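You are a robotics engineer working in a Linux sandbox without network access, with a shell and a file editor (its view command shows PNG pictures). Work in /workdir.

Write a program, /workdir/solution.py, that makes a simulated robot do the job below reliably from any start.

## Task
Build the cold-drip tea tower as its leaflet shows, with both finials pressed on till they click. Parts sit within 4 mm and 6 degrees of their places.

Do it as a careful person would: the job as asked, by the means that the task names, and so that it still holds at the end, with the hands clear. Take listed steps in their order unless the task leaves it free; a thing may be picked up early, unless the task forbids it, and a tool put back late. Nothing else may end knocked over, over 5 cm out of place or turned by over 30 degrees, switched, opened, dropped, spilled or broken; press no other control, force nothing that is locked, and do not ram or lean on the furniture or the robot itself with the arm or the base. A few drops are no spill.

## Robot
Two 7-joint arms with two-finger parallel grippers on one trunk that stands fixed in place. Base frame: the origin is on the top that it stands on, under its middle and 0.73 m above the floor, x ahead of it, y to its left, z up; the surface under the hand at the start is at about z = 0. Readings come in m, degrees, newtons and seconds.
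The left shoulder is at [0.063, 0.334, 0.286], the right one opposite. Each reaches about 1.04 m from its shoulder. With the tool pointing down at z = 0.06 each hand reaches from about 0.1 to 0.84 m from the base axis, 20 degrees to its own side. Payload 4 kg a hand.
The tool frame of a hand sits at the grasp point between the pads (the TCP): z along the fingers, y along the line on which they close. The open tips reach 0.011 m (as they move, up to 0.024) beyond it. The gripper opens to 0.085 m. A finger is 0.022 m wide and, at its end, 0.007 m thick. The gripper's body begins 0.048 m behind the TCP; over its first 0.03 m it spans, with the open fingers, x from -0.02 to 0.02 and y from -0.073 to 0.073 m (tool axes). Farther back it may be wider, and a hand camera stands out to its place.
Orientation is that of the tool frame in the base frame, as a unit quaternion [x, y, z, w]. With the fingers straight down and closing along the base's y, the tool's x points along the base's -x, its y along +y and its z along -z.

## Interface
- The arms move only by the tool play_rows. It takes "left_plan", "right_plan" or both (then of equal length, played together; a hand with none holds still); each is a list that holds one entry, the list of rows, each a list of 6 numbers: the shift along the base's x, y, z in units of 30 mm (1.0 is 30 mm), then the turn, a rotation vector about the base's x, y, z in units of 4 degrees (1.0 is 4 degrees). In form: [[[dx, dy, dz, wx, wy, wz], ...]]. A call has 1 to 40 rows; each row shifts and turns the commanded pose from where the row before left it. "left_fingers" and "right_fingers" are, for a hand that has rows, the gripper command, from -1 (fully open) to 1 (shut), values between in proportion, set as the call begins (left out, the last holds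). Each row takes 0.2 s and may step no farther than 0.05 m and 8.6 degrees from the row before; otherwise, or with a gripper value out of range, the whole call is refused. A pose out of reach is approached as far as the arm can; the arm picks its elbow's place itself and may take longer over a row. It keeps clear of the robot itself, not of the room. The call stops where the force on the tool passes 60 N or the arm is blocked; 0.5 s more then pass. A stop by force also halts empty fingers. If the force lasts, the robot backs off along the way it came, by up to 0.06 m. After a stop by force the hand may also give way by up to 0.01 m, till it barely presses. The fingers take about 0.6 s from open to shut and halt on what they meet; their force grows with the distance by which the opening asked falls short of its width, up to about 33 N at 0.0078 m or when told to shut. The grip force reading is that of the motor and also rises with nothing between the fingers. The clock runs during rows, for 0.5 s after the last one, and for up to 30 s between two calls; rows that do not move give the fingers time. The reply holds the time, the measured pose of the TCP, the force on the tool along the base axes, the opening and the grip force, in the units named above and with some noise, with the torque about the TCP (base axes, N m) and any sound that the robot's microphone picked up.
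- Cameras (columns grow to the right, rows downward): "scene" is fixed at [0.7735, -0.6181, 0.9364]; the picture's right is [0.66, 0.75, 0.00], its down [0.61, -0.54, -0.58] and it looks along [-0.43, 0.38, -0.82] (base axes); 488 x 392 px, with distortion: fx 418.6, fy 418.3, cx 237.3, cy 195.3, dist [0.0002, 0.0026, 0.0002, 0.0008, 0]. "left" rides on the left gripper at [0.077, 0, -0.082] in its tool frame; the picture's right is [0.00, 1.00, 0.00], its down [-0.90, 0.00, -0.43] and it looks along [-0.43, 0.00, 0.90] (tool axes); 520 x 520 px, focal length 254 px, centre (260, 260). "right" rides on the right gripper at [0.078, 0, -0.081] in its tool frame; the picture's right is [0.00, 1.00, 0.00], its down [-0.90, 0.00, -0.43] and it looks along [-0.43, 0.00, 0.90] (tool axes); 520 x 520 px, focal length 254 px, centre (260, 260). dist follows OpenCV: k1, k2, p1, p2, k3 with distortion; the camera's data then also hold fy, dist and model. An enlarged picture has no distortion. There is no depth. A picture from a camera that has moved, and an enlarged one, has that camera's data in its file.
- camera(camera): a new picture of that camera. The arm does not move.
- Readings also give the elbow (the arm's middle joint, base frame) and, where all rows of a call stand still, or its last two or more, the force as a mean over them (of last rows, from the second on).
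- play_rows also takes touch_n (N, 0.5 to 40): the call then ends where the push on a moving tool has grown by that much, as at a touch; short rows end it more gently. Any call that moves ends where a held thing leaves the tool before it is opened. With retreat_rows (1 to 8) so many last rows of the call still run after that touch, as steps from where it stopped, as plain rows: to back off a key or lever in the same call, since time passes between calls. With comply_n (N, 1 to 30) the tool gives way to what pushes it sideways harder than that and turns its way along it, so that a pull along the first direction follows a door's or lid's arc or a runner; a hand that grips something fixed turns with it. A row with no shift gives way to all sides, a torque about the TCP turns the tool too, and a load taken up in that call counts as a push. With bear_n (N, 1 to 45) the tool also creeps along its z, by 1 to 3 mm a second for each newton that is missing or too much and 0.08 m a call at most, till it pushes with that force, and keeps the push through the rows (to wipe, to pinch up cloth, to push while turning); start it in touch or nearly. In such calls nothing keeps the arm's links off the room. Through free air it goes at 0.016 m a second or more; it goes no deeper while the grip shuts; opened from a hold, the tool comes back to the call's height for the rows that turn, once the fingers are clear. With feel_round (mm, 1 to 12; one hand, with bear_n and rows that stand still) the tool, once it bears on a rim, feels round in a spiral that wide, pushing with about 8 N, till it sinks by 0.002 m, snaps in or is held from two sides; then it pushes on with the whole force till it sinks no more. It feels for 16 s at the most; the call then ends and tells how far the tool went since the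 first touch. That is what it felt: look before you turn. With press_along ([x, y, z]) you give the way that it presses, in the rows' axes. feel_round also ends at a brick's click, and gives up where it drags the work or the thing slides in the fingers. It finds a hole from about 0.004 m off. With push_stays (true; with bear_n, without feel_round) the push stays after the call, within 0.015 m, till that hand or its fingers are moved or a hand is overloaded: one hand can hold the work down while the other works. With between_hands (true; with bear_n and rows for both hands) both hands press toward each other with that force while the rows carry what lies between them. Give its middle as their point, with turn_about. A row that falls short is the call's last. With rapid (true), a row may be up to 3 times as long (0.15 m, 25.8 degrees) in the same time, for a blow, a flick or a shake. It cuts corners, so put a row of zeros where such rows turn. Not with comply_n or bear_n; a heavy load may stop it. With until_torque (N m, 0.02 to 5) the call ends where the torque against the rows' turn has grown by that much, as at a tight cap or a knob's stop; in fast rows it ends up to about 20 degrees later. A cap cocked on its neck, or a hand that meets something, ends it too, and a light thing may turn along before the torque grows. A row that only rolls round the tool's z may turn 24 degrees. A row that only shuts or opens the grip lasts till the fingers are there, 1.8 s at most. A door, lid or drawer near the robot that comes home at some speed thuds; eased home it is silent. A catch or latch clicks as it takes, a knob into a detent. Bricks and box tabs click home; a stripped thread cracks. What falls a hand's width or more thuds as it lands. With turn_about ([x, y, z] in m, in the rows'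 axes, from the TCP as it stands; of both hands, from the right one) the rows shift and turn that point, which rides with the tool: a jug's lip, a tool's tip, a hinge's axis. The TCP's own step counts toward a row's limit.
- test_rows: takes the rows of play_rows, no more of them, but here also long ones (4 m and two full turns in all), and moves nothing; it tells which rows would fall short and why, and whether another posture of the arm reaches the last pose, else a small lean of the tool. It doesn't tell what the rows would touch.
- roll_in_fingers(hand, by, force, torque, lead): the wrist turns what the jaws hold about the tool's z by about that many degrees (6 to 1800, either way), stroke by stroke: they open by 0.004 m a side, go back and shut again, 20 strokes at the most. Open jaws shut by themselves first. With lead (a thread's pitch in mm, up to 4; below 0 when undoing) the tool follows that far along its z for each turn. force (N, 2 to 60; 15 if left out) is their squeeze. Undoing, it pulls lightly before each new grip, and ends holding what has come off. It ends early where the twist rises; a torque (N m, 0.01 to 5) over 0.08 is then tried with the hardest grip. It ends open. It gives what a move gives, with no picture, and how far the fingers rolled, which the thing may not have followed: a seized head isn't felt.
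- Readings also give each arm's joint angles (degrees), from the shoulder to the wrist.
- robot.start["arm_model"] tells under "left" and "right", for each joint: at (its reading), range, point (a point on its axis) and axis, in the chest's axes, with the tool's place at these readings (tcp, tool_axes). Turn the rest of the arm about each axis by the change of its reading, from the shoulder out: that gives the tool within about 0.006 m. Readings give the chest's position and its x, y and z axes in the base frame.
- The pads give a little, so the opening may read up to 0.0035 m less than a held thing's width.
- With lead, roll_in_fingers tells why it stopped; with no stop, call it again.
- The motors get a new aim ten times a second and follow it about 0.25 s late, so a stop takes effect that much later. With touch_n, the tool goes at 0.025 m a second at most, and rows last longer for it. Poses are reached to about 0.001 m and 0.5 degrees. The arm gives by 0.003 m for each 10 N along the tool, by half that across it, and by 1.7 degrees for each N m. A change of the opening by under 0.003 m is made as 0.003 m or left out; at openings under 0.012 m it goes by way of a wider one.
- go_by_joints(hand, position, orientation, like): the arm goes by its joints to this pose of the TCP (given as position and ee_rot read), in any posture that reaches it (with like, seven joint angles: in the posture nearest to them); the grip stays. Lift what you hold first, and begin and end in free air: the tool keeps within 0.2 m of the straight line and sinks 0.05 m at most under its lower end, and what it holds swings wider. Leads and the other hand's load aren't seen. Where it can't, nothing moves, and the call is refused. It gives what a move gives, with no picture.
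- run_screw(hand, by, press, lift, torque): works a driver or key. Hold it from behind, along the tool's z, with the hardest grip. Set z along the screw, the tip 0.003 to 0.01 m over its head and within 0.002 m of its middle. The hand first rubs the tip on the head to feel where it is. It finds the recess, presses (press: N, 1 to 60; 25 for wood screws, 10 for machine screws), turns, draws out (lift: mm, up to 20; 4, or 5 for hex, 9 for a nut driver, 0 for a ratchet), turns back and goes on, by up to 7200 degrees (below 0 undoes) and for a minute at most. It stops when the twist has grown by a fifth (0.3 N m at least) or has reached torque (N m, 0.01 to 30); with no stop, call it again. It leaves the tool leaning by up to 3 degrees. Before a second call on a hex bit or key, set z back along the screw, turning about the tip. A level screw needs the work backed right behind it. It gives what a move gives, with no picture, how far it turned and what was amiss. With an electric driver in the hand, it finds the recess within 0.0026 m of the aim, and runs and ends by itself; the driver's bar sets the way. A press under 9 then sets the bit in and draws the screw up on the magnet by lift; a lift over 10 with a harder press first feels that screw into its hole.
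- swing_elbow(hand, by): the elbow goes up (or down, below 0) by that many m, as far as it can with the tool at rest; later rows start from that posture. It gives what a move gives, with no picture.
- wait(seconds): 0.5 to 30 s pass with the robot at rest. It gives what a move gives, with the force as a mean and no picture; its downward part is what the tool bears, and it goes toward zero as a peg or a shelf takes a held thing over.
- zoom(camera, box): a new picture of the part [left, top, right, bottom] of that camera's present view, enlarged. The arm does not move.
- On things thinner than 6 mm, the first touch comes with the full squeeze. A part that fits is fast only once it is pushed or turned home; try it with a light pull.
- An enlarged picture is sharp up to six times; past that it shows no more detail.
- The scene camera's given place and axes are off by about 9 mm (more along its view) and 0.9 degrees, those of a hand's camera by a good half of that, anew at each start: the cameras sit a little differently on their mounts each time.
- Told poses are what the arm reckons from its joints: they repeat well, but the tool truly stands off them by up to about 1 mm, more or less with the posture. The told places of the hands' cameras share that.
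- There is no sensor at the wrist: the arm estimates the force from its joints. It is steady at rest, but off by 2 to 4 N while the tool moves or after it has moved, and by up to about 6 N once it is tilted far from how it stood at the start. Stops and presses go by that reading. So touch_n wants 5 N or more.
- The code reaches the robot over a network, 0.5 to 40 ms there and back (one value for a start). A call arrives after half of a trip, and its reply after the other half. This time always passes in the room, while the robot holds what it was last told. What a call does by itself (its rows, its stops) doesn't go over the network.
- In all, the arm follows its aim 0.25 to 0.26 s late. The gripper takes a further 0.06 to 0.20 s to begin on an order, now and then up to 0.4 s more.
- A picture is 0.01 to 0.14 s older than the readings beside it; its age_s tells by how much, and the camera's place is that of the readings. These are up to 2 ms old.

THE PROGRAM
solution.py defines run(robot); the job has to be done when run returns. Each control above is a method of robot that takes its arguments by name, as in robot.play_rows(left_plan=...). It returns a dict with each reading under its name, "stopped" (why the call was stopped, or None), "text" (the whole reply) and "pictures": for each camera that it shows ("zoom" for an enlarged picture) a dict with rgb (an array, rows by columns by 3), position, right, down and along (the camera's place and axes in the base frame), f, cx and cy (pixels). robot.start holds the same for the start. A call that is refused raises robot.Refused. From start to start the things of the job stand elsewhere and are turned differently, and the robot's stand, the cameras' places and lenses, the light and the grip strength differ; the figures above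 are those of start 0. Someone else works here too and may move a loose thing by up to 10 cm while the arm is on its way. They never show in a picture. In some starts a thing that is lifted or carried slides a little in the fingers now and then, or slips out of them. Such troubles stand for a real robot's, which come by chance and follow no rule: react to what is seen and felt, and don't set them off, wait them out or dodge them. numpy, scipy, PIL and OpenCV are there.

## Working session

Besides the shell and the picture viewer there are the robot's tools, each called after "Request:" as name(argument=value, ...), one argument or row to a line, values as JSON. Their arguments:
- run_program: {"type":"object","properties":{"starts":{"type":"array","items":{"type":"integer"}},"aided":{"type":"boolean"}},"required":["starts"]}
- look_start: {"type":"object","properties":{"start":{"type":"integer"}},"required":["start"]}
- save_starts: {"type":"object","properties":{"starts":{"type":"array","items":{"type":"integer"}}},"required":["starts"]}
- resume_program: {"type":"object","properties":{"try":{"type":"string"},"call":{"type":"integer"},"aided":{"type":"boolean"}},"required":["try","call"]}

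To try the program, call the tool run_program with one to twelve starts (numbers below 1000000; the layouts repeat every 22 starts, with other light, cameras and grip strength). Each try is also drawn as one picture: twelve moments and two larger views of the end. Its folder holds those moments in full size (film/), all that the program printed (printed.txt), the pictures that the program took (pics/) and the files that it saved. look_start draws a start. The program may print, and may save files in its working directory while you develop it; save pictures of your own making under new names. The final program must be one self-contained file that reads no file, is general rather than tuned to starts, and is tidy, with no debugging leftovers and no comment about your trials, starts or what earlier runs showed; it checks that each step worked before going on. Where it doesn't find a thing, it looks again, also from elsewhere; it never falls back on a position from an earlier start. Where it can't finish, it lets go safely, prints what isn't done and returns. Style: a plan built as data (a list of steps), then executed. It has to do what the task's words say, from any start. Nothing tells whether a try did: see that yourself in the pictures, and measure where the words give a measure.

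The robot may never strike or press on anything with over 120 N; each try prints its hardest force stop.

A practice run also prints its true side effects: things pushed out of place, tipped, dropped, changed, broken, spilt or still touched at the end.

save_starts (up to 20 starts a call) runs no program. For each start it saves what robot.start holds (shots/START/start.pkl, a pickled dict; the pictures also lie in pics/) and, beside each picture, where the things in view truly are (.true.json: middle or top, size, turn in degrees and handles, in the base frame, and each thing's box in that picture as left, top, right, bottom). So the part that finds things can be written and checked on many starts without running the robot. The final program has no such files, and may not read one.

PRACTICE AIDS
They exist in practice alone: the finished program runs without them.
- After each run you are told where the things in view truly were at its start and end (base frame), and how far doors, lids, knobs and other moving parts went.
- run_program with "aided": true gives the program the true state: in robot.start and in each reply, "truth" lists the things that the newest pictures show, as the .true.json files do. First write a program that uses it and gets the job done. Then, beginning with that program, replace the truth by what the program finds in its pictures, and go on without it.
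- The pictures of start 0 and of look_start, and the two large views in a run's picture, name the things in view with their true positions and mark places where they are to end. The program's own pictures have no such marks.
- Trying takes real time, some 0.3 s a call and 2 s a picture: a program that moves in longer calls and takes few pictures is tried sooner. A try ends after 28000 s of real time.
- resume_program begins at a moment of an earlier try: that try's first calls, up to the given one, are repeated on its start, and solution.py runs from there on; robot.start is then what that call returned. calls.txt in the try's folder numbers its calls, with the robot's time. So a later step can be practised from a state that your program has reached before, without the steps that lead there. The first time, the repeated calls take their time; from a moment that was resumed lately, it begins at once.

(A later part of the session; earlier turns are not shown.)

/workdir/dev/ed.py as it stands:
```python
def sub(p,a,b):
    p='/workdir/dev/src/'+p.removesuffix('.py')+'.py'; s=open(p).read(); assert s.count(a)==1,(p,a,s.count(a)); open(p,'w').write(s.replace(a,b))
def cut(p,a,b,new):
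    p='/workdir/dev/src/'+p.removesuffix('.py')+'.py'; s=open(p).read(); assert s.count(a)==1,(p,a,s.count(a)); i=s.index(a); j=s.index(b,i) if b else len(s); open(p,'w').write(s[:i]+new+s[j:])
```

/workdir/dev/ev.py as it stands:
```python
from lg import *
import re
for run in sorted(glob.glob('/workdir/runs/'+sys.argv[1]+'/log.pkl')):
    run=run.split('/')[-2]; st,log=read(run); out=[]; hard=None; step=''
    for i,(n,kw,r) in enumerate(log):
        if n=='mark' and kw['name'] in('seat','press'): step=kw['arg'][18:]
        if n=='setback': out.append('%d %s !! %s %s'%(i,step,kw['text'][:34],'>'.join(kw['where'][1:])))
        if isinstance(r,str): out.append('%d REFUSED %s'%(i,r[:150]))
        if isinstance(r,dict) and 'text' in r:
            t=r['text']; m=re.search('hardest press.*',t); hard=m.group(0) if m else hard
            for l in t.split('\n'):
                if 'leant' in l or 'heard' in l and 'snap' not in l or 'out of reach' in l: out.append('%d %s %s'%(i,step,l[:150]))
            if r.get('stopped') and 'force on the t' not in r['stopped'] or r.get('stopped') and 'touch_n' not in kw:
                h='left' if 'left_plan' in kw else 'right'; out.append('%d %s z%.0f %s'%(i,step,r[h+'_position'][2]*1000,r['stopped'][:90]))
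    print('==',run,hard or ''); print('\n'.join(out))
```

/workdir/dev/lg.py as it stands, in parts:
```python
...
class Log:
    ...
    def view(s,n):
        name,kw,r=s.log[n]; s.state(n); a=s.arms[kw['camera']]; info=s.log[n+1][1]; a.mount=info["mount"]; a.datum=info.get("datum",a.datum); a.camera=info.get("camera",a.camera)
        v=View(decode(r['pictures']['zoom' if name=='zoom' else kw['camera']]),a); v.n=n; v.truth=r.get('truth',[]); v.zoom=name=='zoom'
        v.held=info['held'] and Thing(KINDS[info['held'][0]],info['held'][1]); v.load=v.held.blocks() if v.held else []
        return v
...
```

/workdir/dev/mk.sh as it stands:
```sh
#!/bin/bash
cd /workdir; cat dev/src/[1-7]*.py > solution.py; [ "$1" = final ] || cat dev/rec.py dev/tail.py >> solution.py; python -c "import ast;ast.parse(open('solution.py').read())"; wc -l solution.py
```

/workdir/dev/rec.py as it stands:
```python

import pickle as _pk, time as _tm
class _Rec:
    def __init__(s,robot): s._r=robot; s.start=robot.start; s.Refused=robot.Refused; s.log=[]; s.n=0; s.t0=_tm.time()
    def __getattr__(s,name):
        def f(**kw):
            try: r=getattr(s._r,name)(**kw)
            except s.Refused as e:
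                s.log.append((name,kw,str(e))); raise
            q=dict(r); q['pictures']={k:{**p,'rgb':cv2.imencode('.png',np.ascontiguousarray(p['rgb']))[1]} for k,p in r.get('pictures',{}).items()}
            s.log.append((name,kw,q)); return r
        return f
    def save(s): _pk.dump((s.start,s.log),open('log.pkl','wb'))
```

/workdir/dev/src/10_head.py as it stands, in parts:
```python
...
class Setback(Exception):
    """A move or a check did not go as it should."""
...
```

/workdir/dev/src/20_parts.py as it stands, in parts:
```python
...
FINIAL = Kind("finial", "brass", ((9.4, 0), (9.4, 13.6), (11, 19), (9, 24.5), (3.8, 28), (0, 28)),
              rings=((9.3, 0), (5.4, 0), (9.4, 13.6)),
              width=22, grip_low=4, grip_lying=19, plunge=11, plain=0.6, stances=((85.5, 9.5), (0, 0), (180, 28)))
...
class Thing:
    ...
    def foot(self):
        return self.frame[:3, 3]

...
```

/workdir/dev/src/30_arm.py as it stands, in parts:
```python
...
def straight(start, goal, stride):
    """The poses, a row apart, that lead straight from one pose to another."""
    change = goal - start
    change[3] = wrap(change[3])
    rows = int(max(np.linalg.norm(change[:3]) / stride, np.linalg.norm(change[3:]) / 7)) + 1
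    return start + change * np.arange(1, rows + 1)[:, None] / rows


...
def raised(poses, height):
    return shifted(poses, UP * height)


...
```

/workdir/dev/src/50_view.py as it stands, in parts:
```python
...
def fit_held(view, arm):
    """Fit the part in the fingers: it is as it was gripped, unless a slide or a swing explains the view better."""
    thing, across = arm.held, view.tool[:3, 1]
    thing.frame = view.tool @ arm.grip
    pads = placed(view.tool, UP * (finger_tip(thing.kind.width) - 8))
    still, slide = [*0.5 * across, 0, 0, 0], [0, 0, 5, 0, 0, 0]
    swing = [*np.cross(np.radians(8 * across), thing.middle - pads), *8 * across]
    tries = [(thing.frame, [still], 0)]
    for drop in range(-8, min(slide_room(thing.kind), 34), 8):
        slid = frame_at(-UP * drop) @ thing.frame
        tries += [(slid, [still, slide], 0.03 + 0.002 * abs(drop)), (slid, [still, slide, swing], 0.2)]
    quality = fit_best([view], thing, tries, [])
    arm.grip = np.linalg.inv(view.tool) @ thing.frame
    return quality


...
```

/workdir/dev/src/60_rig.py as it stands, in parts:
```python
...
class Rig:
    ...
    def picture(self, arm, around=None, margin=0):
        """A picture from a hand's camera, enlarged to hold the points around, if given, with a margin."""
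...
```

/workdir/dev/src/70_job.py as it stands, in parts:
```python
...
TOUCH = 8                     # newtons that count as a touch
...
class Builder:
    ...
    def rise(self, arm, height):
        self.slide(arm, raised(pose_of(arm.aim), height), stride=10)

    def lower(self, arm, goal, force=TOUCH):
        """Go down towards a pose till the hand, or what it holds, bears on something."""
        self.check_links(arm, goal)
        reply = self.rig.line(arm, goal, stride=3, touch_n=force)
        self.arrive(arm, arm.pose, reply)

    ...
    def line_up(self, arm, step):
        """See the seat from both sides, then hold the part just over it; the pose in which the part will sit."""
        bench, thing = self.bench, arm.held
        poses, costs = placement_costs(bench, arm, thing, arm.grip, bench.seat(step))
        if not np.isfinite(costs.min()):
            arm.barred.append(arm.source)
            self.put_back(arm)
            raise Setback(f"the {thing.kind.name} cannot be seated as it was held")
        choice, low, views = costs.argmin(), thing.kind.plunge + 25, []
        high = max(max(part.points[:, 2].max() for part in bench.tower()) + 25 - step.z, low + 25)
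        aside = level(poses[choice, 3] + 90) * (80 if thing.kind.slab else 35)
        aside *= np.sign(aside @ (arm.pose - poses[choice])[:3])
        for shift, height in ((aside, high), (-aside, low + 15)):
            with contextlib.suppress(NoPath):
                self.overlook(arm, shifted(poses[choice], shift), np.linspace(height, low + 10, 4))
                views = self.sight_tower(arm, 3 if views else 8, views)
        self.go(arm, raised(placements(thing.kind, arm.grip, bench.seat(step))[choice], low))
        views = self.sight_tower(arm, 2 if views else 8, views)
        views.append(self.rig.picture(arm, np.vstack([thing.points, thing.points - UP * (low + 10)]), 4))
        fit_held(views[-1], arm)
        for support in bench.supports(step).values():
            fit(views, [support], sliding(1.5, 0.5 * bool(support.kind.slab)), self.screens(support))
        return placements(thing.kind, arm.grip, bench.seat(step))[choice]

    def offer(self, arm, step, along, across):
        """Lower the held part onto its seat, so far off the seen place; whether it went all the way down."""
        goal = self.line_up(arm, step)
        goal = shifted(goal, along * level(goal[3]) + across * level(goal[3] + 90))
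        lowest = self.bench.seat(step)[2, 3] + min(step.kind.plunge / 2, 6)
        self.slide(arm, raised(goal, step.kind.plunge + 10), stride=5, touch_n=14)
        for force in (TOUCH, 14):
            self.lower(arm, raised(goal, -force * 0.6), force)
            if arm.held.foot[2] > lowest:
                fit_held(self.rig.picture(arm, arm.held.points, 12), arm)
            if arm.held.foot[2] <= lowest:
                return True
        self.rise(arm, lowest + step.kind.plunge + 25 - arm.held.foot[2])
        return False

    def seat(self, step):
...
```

```bash
cd /workdir/dev; python - <<'E'
from ed import *
sub('50_view','''    """Fit the part in the fingers: it is as it was gripped, unless a slide or a swing explains the view better."""
''','''    """Fit the part in the fingers: it is as it was gripped, unless a slide or a swing explains the view better.

    Returns whether it plainly shows; a finial, which turns easily between the pads, also has to be straight.
    """
''')
sub('50_view','''    arm.grip = np.linalg.inv(view.tool) @ thing.frame
    return quality
''','''    arm.grip = np.linalg.inv(view.tool) @ thing.frame
    return quality > 0.66 and thing.lean < 7 if thing.kind is FINIAL else quality > thing.kind.plain
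''')
sub('70_job','''        fit_held(views[-1], arm)
''','''        if not fit_held(views[-1], arm):
            arm.holds_true = False
            raise Setback(f"the {thing.kind.name} has turned in the fingers")
''')
cut('70_job','''        for force in (TOUCH, 14):
            self.lower''','''        self.rise(arm, lowest''','''        for force in (TOUCH, 14):
            self.lower(arm, raised(goal, -force * 0.6), force)
            if step.kind is FINIAL or arm.held.foot[2] > lowest:
                straight_still = fit_held(self.rig.picture(arm, arm.held.points, 12), arm)
                if step.kind is FINIAL and not straight_still:
                    break
            if arm.held.foot[2] <= lowest:
                return True
''')
E
./mk.sh; cp -r src src_032
```

```text
2158 solution.py
```

Request:
run_program(
  starts=[140,141,142,143,144,145,146,147],
)

```text
start 140: the program ran to its end; ended at 828 s after 480 calls; force stops 0; side effects: none; picture: runs/032_start140/film.png
truly, at the start (base frame, m): tower base middle [0.371, 0.09, 0.02], turned -93.0 degrees; drip flask middle [0.423, 0.292, 0.04], turned 24.0 degrees; walnut column middle [0.685, 0.304, 0.067], turned 179.0 degrees; brass column middle [0.684, 0.234, 0.059], turned 179.0 degrees; tower shelf middle [0.592, 0.096, 0.021], turned -178.0 degrees; walnut column middle [0.61, 0.306, 0.067], turned 179.0 degrees; brass column middle [0.609, 0.236, 0.059], turned 179.0 degrees; tower shelf middle [0.595, 0.006, 0.021], turned -178.0 degrees; short brew glass middle [-0.088, 0.2, 0.032], turned -91.0 degrees; leaf basket middle [0.304, 0.309, 0.024], turned -154.0 degrees; tall water glass middle [0.186, -0.016, 0.044], turned 91.0 degrees; tank lid middle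 [0.118, 0.231, 0.009], turned -3.0 degrees; drip needle middle [0.545, 0.272, 0.071], turned 179.0 degrees; tower finial middle [0.266, 0.175, 0.011], turned 139.0 degrees; tower finial middle [0.271, 0.234, 0.011], turned 71.0 degrees; leaflet middle [0.49, -0.189, 0.133], turned -171.0 degrees
truly, at the end (base frame, m): tower base middle [0.371, 0.09, 0.02], turned -93.0 degrees; drip flask middle [0.371, 0.089, 0.056], turned -54.0 degrees; walnut column middle [0.368, 0.03, 0.083], turned 131.0 degrees; brass column middle [0.375, 0.15, 0.18], turned 101.0 degrees; tower shelf middle [0.371, 0.09, 0.217], turned -94.0 degrees; walnut column middle [0.374, 0.15, 0.083], turned 71.0 degrees; brass column middle [0.368, 0.03, 0.18], turned 101.0 degrees; tower shelf middle [0.371, 0.09, 0.122], turned -94.0 degrees; short brew glass middle [0.371, 0.09, 0.145], turned 9.0 degrees; leaf basket middle [0.371, 0.09, 0.163], turned -180.0 degrees; tall water glass middle [0.372, 0.091, 0.252], turned 88.0 degrees; tank lid middle [0.372, 0.09, 0.299], turned 173.0 degrees; drip needle middle [0.372, 0.09, 0.277], turned 140.0 degrees; tower finial middle [0.375, 0.15, 0.236], turned -38.0 degrees; tower finial middle [0.368, 0.03, 0.236], turned 67.0 degrees; leaflet middle [0.49, -0.189, 0.133], turned -171.0 degrees
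The tower is built.
t 828.4 real 863

start 141: the program ran to its end; ended at 808 s after 480 calls; force stops 0; side effects: none; picture: runs/032_start141/film.png
truly, at the start (base frame, m): tower base middle [0.304, -0.201, 0.02], turned 44.0 degrees; drip flask middle [0.428, 0.011, 0.04], turned -28.0 degrees; walnut column middle [0.669, -0.291, 0.067], turned 114.0 degrees; brass column middle [0.605, -0.32, 0.059], turned 114.0 degrees; tower shelf middle [0.455, -0.374, 0.021], turned 143.0 degrees; walnut column middle [0.638, -0.223, 0.067], turned 114.0 degrees; brass column middle [0.574, -0.251, 0.059], turned 114.0 degrees; tower shelf middle [0.4, -0.445, 0.021], turned 143.0 degrees; short brew glass middle [0.147, 0.155, 0.032], turned 14.0 degrees; leaf basket middle [0.252, 0.025, 0.024], turned -39.0 degrees; tall water glass middle [0.056, -0.206, 0.044], turned -2.0 degrees; tank lid middle [0.141, -0.133, 0.009], turned -133.0 degrees; drip needle middle [0.58, -0.178, 0.071], turned 114.0 degrees; tower finial middle [0.508, -0.126, 0.011], turned -23.0 degrees; tower finial middle [0.219, 0.112, 0.011], turned -175.0 degrees; shelf rest middle [0.427, -0.41, 0.008], turned 143.0 degrees
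truly, at the end (base frame, m): tower base middle [0.304, -0.201, 0.02], turned 44.0 degrees; drip flask middle [0.305, -0.201, 0.056], turned -75.0 degrees; walnut column middle [0.348, -0.159, 0.083], turned 98.0 degrees; tower shelf middle [0.304, -0.201, 0.122], turned -136.0 degrees; walnut column middle [0.261, -0.243, 0.083], turned -157.0 degrees; brass column middle [0.348, -0.159, 0.18], turned 113.0 degrees; tower shelf middle [0.304, -0.201, 0.217], turned -136.0 degrees; short brew glass middle [0.305, -0.201, 0.145], turned 28.0 degrees; leaf basket middle [0.305, -0.2, 0.163], turned -67.0 degrees; tall water glass middle [0.305, -0.201, 0.252], turned 12.0 degrees; tank lid middle [0.306, -0.2, 0.299], turned -118.0 degrees; drip needle middle [0.306, -0.2, 0.277], turned 98.0 degrees; tower finial middle [0.348, -0.159, 0.236], turned 99.0 degrees; leaflet middle [0.258, -0.573, 0.133], turned 138.0 degrees; shelf rest middle [0.427, -0.41, 0.008], turned 143.0 degrees
panel 4: seat the leaf basket: the leaf basket is not where it was
The tower is built.
t 807.6 real 883

start 142: the program ran to its end; ended at 854 s after 484 calls; force stops 0; side effects: none; picture: runs/032_start142/film.png
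truly, at the start (base frame, m): tower base middle [0.384, -0.138, 0.02], turned -143.0 degrees; drip flask middle [0.403, 0.089, 0.04], turned 47.0 degrees; walnut column middle [0.681, -0.312, 0.067], turned 113.0 degrees; brass column middle [0.616, -0.339, 0.059], turned 113.0 degrees; tower shelf middle [0.423, -0.338, 0.021], turned 137.0 degrees; walnut column middle [0.652, -0.243, 0.067], turned 113.0 degrees; brass column middle [0.587, -0.27, 0.059], turned 113.0 degrees; tower shelf middle [0.362, -0.404, 0.021], turned 137.0 degrees; short brew glass middle [0.184, -0.221, 0.032], turned -34.0 degrees; leaf basket middle [0.182, 0.191, 0.024], turned -69.0 degrees; tall water glass middle [0.072, -0.142, 0.044], turned 155.0 degrees; tank lid middle [0.297, -0.039, 0.009], turned 153.0 degrees; drip needle middle [0.594, -0.197, 0.071], turned 113.0 degrees; tower finial middle [0.32, 0.117, 0.011], turned -131.0 degrees; tower finial middle [0.494, -0.021, 0.011], turned 17.0 degrees; leaflet middle [0.278, -0.566, 0.133], turned 135.0 degrees
truly, at the end (base frame, m): tower base middle [0.384, -0.138, 0.02], turned -143.0 degrees; drip flask middle [0.385, -0.138, 0.056], turned 39.0 degrees; walnut column middle [0.432, -0.101, 0.083], turned 150.0 degrees; brass column middle [0.337, -0.174, 0.18], turned -180.0 degrees; tower shelf middle [0.385, -0.137, 0.122], turned -143.0 degrees; walnut column middle [0.336, -0.174, 0.083], turned -180.0 degrees; brass column middle [0.433, -0.101, 0.18], turned 105.0 degrees; tower shelf middle [0.384, -0.137, 0.217], turned -143.0 degrees; short brew glass middle [0.384, -0.137, 0.145], turned -131.0 degrees; leaf basket middle [0.385, -0.137, 0.163], turned -91.0 degrees; tall water glass middle [0.385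, -0.137, 0.252], turned 88.0 degrees; tank lid middle [0.384, -0.137, 0.299], turned 71.0 degrees; drip needle middle [0.384, -0.138, 0.277], turned 135.0 degrees; tower finial middle [0.337, -0.174, 0.236], turned 9.0 degrees; tower finial middle [0.433, -0.101, 0.236], turned -87.0 degrees; leaflet middle [0.278, -0.566, 0.133], turned 135.0 degrees
The tower is built.
t 853.7 real 893

start 143: the program ran to its end; ended at 816 s after 470 calls; force stops 0; side effects: none; picture: runs/032_start143/film.png
truly, at the start (base frame, m): tower base middle [0.39, -0.21, 0.02], turned -126.0 degrees; drip flask middle [0.183, -0.254, 0.04], turned 135.0 degrees; walnut column middle [0.673, -0.333, 0.067], turned 123.0 degrees; brass column middle [0.615, -0.372, 0.059], turned 123.0 degrees; tower shelf middle [0.481, -0.401, 0.021], turned 143.0 degrees; walnut column middle [0.632, -0.27, 0.067], turned 123.0 degrees; brass column middle [0.574, -0.309, 0.059], turned 123.0 degrees; tower shelf middle [0.427, -0.473, 0.021], turned 143.0 degrees; short brew glass middle [0.267, -0.148, 0.032], turned -87.0 degrees; leaf basket middle [0.175, 0.039, 0.024], turned -119.0 degrees; tall water glass middle [0.102, -0.177, 0.044], turned -177.0 degrees; tank lid middle [0.247, -0.342, 0.009], turned -84.0 degrees; drip needle middle [0.567, -0.235, 0.071], turned 123.0 degrees; tower finial middle [0.418, -0.038, 0.011], turned 38.0 degrees; tower finial middle [0.236, -0.072, 0.011], turned -86.0 degrees; leaflet middle [0.23, -0.62, 0.133], turned 136.0 degrees
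truly, at the end (base frame, m): tower base middle [0.39, -0.21, 0.02], turned -126.0 degrees; drip flask middle [0.39, -0.212, 0.056], turned 9.0 degrees; walnut column middle [0.425, -0.162, 0.083], turned 177.0 degrees; brass column middle [0.355, -0.259, 0.18], turned -168.0 degrees; tower shelf middle [0.389, -0.21, 0.217], turned -126.0 degrees; walnut column middle [0.355, -0.259, 0.083], turned -153.0 degrees; brass column middle [0.425, -0.162, 0.18], turned -138.0 degrees; tower shelf middle [0.391, -0.21, 0.122], turned -126.0 degrees; short brew glass middle [0.39, -0.21, 0.145], turned -78.0 degrees; leaf basket middle [0.39, -0.209, 0.163], turned -169.0 degrees; tall water glass middle [0.389, -0.211, 0.252], turned 57.0 degrees; tank lid middle [0.389, -0.211, 0.299], turned -30.0 degrees; drip needle middle [0.389, -0.211, 0.277], turned 132.0 degrees; tower finial middle [0.355, -0.259, 0.236], turned 29.0 degrees; tower finial middle [0.425, -0.162, 0.236], turned -64.0 degrees; leaflet middle [0.23, -0.62, 0.133], turned 136.0 degrees
The tower is built.
t 815.8 real 863

start 144: the program ran to its end; ended at 853 s after 481 calls; force stops 0; side effects: none; picture: runs/032_start144/film.png
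truly, at the start (base frame, m): tower base middle [0.342, -0.175, 0.02], turned -29.0 degrees; drip flask middle [0.392, -0.01, 0.04], turned -166.0 degrees; walnut column middle [0.642, -0.335, 0.067], turned 139.0 degrees; brass column middle [0.597, -0.388, 0.059], turned 139.0 degrees; tower shelf middle [0.477, -0.389, 0.021], turned 137.0 degrees; walnut column middle [0.586, -0.286, 0.067], turned 139.0 degrees; brass column middle [0.54, -0.338, 0.059], turned 139.0 degrees; tower shelf middle [0.416, -0.455, 0.021], turned 137.0 degrees; leaf basket middle [0.149, 0.18, 0.024], turned 34.0 degrees; tall water glass middle [0.033, -0.217, 0.044], turned -122.0 degrees; tank lid middle [0.202, -0.06, 0.009], turned -33.0 degrees; drip needle middle [0.514, -0.269, 0.071], turned 139.0 degrees; tower finial middle [0.226, 0.027, 0.011], turned 22.0 degrees; tower finial middle [0.118, -0.158, 0.011], turned -68.0 degrees; leaflet middle [0.352, -0.641, 0.133], turned 139.0 degrees; shelf rest middle [0.447, -0.422, 0.008], turned 137.0 degrees
truly, at the end (base frame, m): tower base middle [0.342, -0.175, 0.02], turned -29.0 degrees; drip flask middle [0.342, -0.175, 0.056], turned -180.0 degrees; walnut column middle [0.289, -0.147, 0.083], turned 80.0 degrees; brass column middle [0.394, -0.204, 0.18], turned 111.0 degrees; tower shelf middle [0.342, -0.175, 0.217], turned 151.0 degrees; walnut column middle [0.394, -0.204, 0.083], turned 125.0 degrees; brass column middle [0.289, -0.146, 0.18], turned 140.0 degrees; tower shelf middle [0.343, -0.175, 0.122], turned 151.0 degrees; short brew glass middle [0.342, -0.175, 0.145], turned 151.0 degrees; leaf basket middle [0.342, -0.176, 0.163], turned 20.0 degrees; tall water glass middle [0.342, -0.175,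 0.252], turned 89.0 degrees; tank lid middle [0.342, -0.175, 0.299], turned -91.0 degrees; drip needle middle [0.343, -0.175, 0.277], turned 155.0 degrees; tower finial middle [0.394, -0.204, 0.236], turned 0.0 degrees; tower finial middle [0.289, -0.146, 0.236], turned -26.0 degrees; leaflet middle [0.352, -0.641, 0.133], turned 139.0 degrees
The tower is built.
t 853.1 real 937

start 145: the program ran to its end; ended at 772 s after 457 calls; force stops 0; side effects: none; picture: runs/032_start145/film.png
truly, at the start (base frame, m): tower base middle [0.38, 0.069, 0.02], turned 6.0 degrees; drip flask middle [0.318, 0.255, 0.04], turned 170.0 degrees; walnut column middle [0.618, 0.29, 0.067], turned 172.0 degrees; brass column middle [0.608, 0.221, 0.059], turned 172.0 degrees; tower shelf middle [0.587, 0.082, 0.021], turned -171.0 degrees; walnut column middle [0.544, 0.301, 0.067], turned 172.0 degrees; brass column middle [0.534, 0.232, 0.059], turned 172.0 degrees; tower shelf middle [0.602, -0.007, 0.021], turned -171.0 degrees; short brew glass middle [-0.069, 0.118, 0.032], turned -124.0 degrees; leaf basket middle [0.213, 0.116, 0.024], turned 175.0 degrees; tall water glass middle [0.231, -0.102, 0.044], turned -77.0 degrees; tank lid middle [0.142, 0.199, 0.009], turned 157.0 degrees; drip needle middle [0.475, 0.276, 0.071], turned 172.0 degrees; tower finial middle [0.152, 0.323, 0.011], turned -164.0 degrees; tower finial middle [0.388, 0.319, 0.011], turned 97.0 degrees; leaflet middle [0.59, -0.191, 0.133], turned -179.0 degrees
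truly, at the end (base frame, m): tower base middle [0.38, 0.069, 0.02], turned 6.0 degrees; drip flask middle [0.38, 0.069, 0.056], turned 161.0 degrees; walnut column middle [0.44, 0.076, 0.083], turned 148.0 degrees; brass column middle [0.321, 0.064, 0.18], turned -168.0 degrees; tower shelf middle [0.38, 0.07, 0.217], turned -175.0 degrees; walnut column middle [0.321, 0.064, 0.083], turned 163.0 degrees; brass column middle [0.441, 0.076, 0.18], turned -167.0 degrees; tower shelf middle [0.381, 0.07, 0.122], turned -174.0 degrees; short brew glass middle [0.38, 0.07, 0.145], turned -148.0 degrees; leaf basket middle [0.38, 0.071, 0.163], turned -179.0 degrees; tall water glass middle [0.381, 0.07, 0.252], turned -40.0 degrees; tank lid middle [0.381, 0.07, 0.299], turned -62.0 degrees; drip needle middle [0.381, 0.07, 0.277], turned 163.0 degrees; tower finial middle [0.321, 0.064, 0.236], turned -21.0 degrees; tower finial middle [0.441, 0.076, 0.236], turned -34.0 degrees; leaflet middle [0.59, -0.191, 0.133], turned -179.0 degrees
The tower is built.
t 772.5 real 833

start 146: the program ran to its end; ended at 861 s after 494 calls; force stops 0; side effects: none; picture: runs/032_start146/film.png
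truly, at the start (base frame, m): tower base middle [0.299, -0.167, 0.02], turned -47.0 degrees; drip flask middle [0.132, 0.211, 0.04], turned 62.0 degrees; walnut column middle [0.681, -0.311, 0.067], turned 138.0 degrees; brass column middle [0.634, -0.363, 0.059], turned 138.0 degrees; tower shelf middle [0.476, -0.378, 0.021], turned 158.0 degrees; walnut column middle [0.625, -0.261, 0.067], turned 138.0 degrees; brass column middle [0.578, -0.314, 0.059], turned 138.0 degrees; tower shelf middle [0.443, -0.462, 0.021], turned 158.0 degrees; short brew glass middle [-0.007, -0.199, 0.032], turned -113.0 degrees; leaf basket middle [0.246, 0.067, 0.024], turned -93.0 degrees; tall water glass middle [0.151, -0.242, 0.044], turned 106.0 degrees; tank lid middle [0.484, -0.046, 0.009], turned 19.0 degrees; drip needle middle [0.553, -0.244, 0.071], turned 138.0 degrees; tower finial middle [0.411, -0.092, 0.011], turned 59.0 degrees; leaflet middle [0.291, -0.58, 0.133], turned 129.0 degrees; shelf rest middle [0.46, -0.42, 0.008], turned 158.0 degrees
truly, at the end (base frame, m): tower base middle [0.299, -0.167, 0.02], turned -47.0 degrees; drip flask middle [0.299, -0.167, 0.056], turned 106.0 degrees; walnut column middle [0.258, -0.123, 0.083], turned 168.0 degrees; brass column middle [0.341, -0.211, 0.18], turned 92.0 degrees; tower shelf middle [0.3, -0.166, 0.217], turned 133.0 degrees; walnut column middle [0.34, -0.21, 0.083], turned 122.0 degrees; tower shelf middle [0.299, -0.166, 0.122], turned 133.0 degrees; short brew glass middle [0.3, -0.167, 0.145], turned 97.0 degrees; leaf basket middle [0.3, -0.166, 0.163], turned -124.0 degrees; tall water glass middle [0.3, -0.166, 0.252], turned -31.0 degrees; tank lid middle [0.3, -0.166, 0.299], turned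 2.0 degrees; drip needle middle [0.3, -0.166, 0.277], turned 122.0 degrees; tower finial middle [0.341, -0.211, 0.236], turned -69.0 degrees; tower finial middle [0.258, -0.123, 0.236], turned -51.0 degrees; leaflet middle [0.291, -0.58, 0.133], turned 129.0 degrees; shelf rest middle [0.46, -0.42, 0.008], turned 158.0 degrees
panel 6: seat the finial (first): the finial is not where it was
The tower is built.
t 861.4 real 929

start 147: the program ran to its end; ended at 956 s after 553 calls; force stops 0; side effects: none; picture: runs/032_start147/film.png
truly, at the start (base frame, m): tower base middle [0.405, -0.043, 0.02], turned 65.0 degrees; drip flask middle [0.37, -0.247, 0.04], turned 48.0 degrees; walnut column middle [0.652, -0.237, 0.067], turned 142.0 degrees; brass column middle [0.609, -0.293, 0.059], turned 142.0 degrees; tower shelf middle [0.503, -0.321, 0.021], turned 137.0 degrees; walnut column middle [0.592, -0.191, 0.067], turned 142.0 degrees; brass column middle [0.549, -0.247, 0.059], turned 142.0 degrees; tower shelf middle [0.441, -0.386, 0.021], turned 137.0 degrees; short brew glass middle [0.127, -0.142, 0.032], turned 164.0 degrees; leaf basket middle [0.181, -0.21, 0.024], turned 73.0 degrees; tall water glass middle [0.29, -0.158, 0.044], turned 43.0 degrees; tank lid middle [0.177, 0.12, 0.009], turned -16.0 degrees; drip needle middle [0.519, -0.179, 0.071], turned 142.0 degrees; tower finial middle [0.261, 0.045, 0.011], turned 95.0 degrees; tower finial middle [0.339, 0.07, 0.011], turned 69.0 degrees; shelf rest middle [0.472, -0.354, 0.008], turned 137.0 degrees
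truly, at the end (base frame, m): tower base middle [0.405, -0.043, 0.02], turned 65.0 degrees; drip flask middle [0.404, -0.043, 0.056], turned 35.0 degrees; walnut column middle [0.43, 0.011, 0.083], turned -168.0 degrees; brass column middle [0.379, -0.097, 0.18], turned -168.0 degrees; tower shelf middle [0.405, -0.042, 0.122], turned -115.0 degrees; walnut column middle [0.379, -0.097, 0.083], turned -153.0 degrees; brass column middle [0.43, 0.011, 0.18], turned -123.0 degrees; tower shelf middle [0.404, -0.043, 0.217], turned -115.0 degrees; short brew glass middle [0.405, -0.043, 0.145], turned 154.0 degrees; leaf basket middle [0.405, -0.044, 0.163], turned 92.0 degrees; tall water glass middle [0.405, -0.043, 0.252], turned 63.0 degrees; tank lid middle [0.405, -0.043, 0.299], turned 18.0 degrees; drip needle middle [0.405, -0.043, 0.277], turned 147.0 degrees; tower finial middle [0.43, 0.011, 0.236], turned 107.0 degrees; tower finial middle [0.379, -0.097, 0.236], turned 22.0 degrees; leaflet middle [0.385, -0.611, 0.133], turned 132.0 degrees
panel 5: seat the brass column (first): the brass column has slipped down in the fingers
panel 5: seat the brass column (first): the brass column is not where it was
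panel 6: seat the shelf: the shelf is not where it was
panel 6: seat the finial (second): the finial is not where it was
The tower is built.
t 955.5 real 1015
```

```bash
cd /workdir/dev; cat mk.sh; diff -r src src_032 && echo same; wc -l src/*; ls /workdir
```

```text
#!/bin/bash
cd /workdir; cat dev/src/[1-7]*.py > solution.py; [ "$1" = final ] || cat dev/rec.py dev/tail.py >> solution.py; python -c "import ast;ast.parse(open('solution.py').read())"; wc -l solution.py
same
   144 src/10_head.py
   197 src/20_parts.py
   277 src/30_arm.py
   373 src/40_bench.py
   351 src/50_view.py
   185 src/55_find.py
    69 src/60_rig.py
   512 src/70_job.py
  2108 total
dev
pics
runs
shots
solution.py
start0
```

```bash
cd /workdir/dev; python3 ev.py '032*' 2>&1 | head -80
```

```text
== 032_start140 

== 032_start141 
454 leaf basket !! the leaf basket is not where it wa fetch>pick>take_hold>sight
== 032_start142 

== 032_start143 

== 032_start144 

== 032_start145 

== 032_start146 
711 finial (first) !! the finial is not where it was fetch>shift>pick>take_hold>sight
== 032_start147 
503 brass column (first) !! the brass column has slipped down  fetch>pick>rise>slide>arrive>check_hold
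541 brass column (first) heard: thud
541 brass column (first) z234 stopped in row 7 (right hand): the held thing left the tool; the commanded pose is now the
543 brass column (first) !! the brass column is not where it w <genexpr>>offer>line_up>overlook>go>arrive>check_hold
718 shelf z173 stopped in row 5 (right hand): the held thing left the tool; the commanded pose is now the
720 shelf !! the shelf is not where it was <genexpr>>offer>line_up>overlook>go>arrive>check_hold
1045 finial (second) !! the finial is not where it was fetch>shift>pick>take_hold>sight
```

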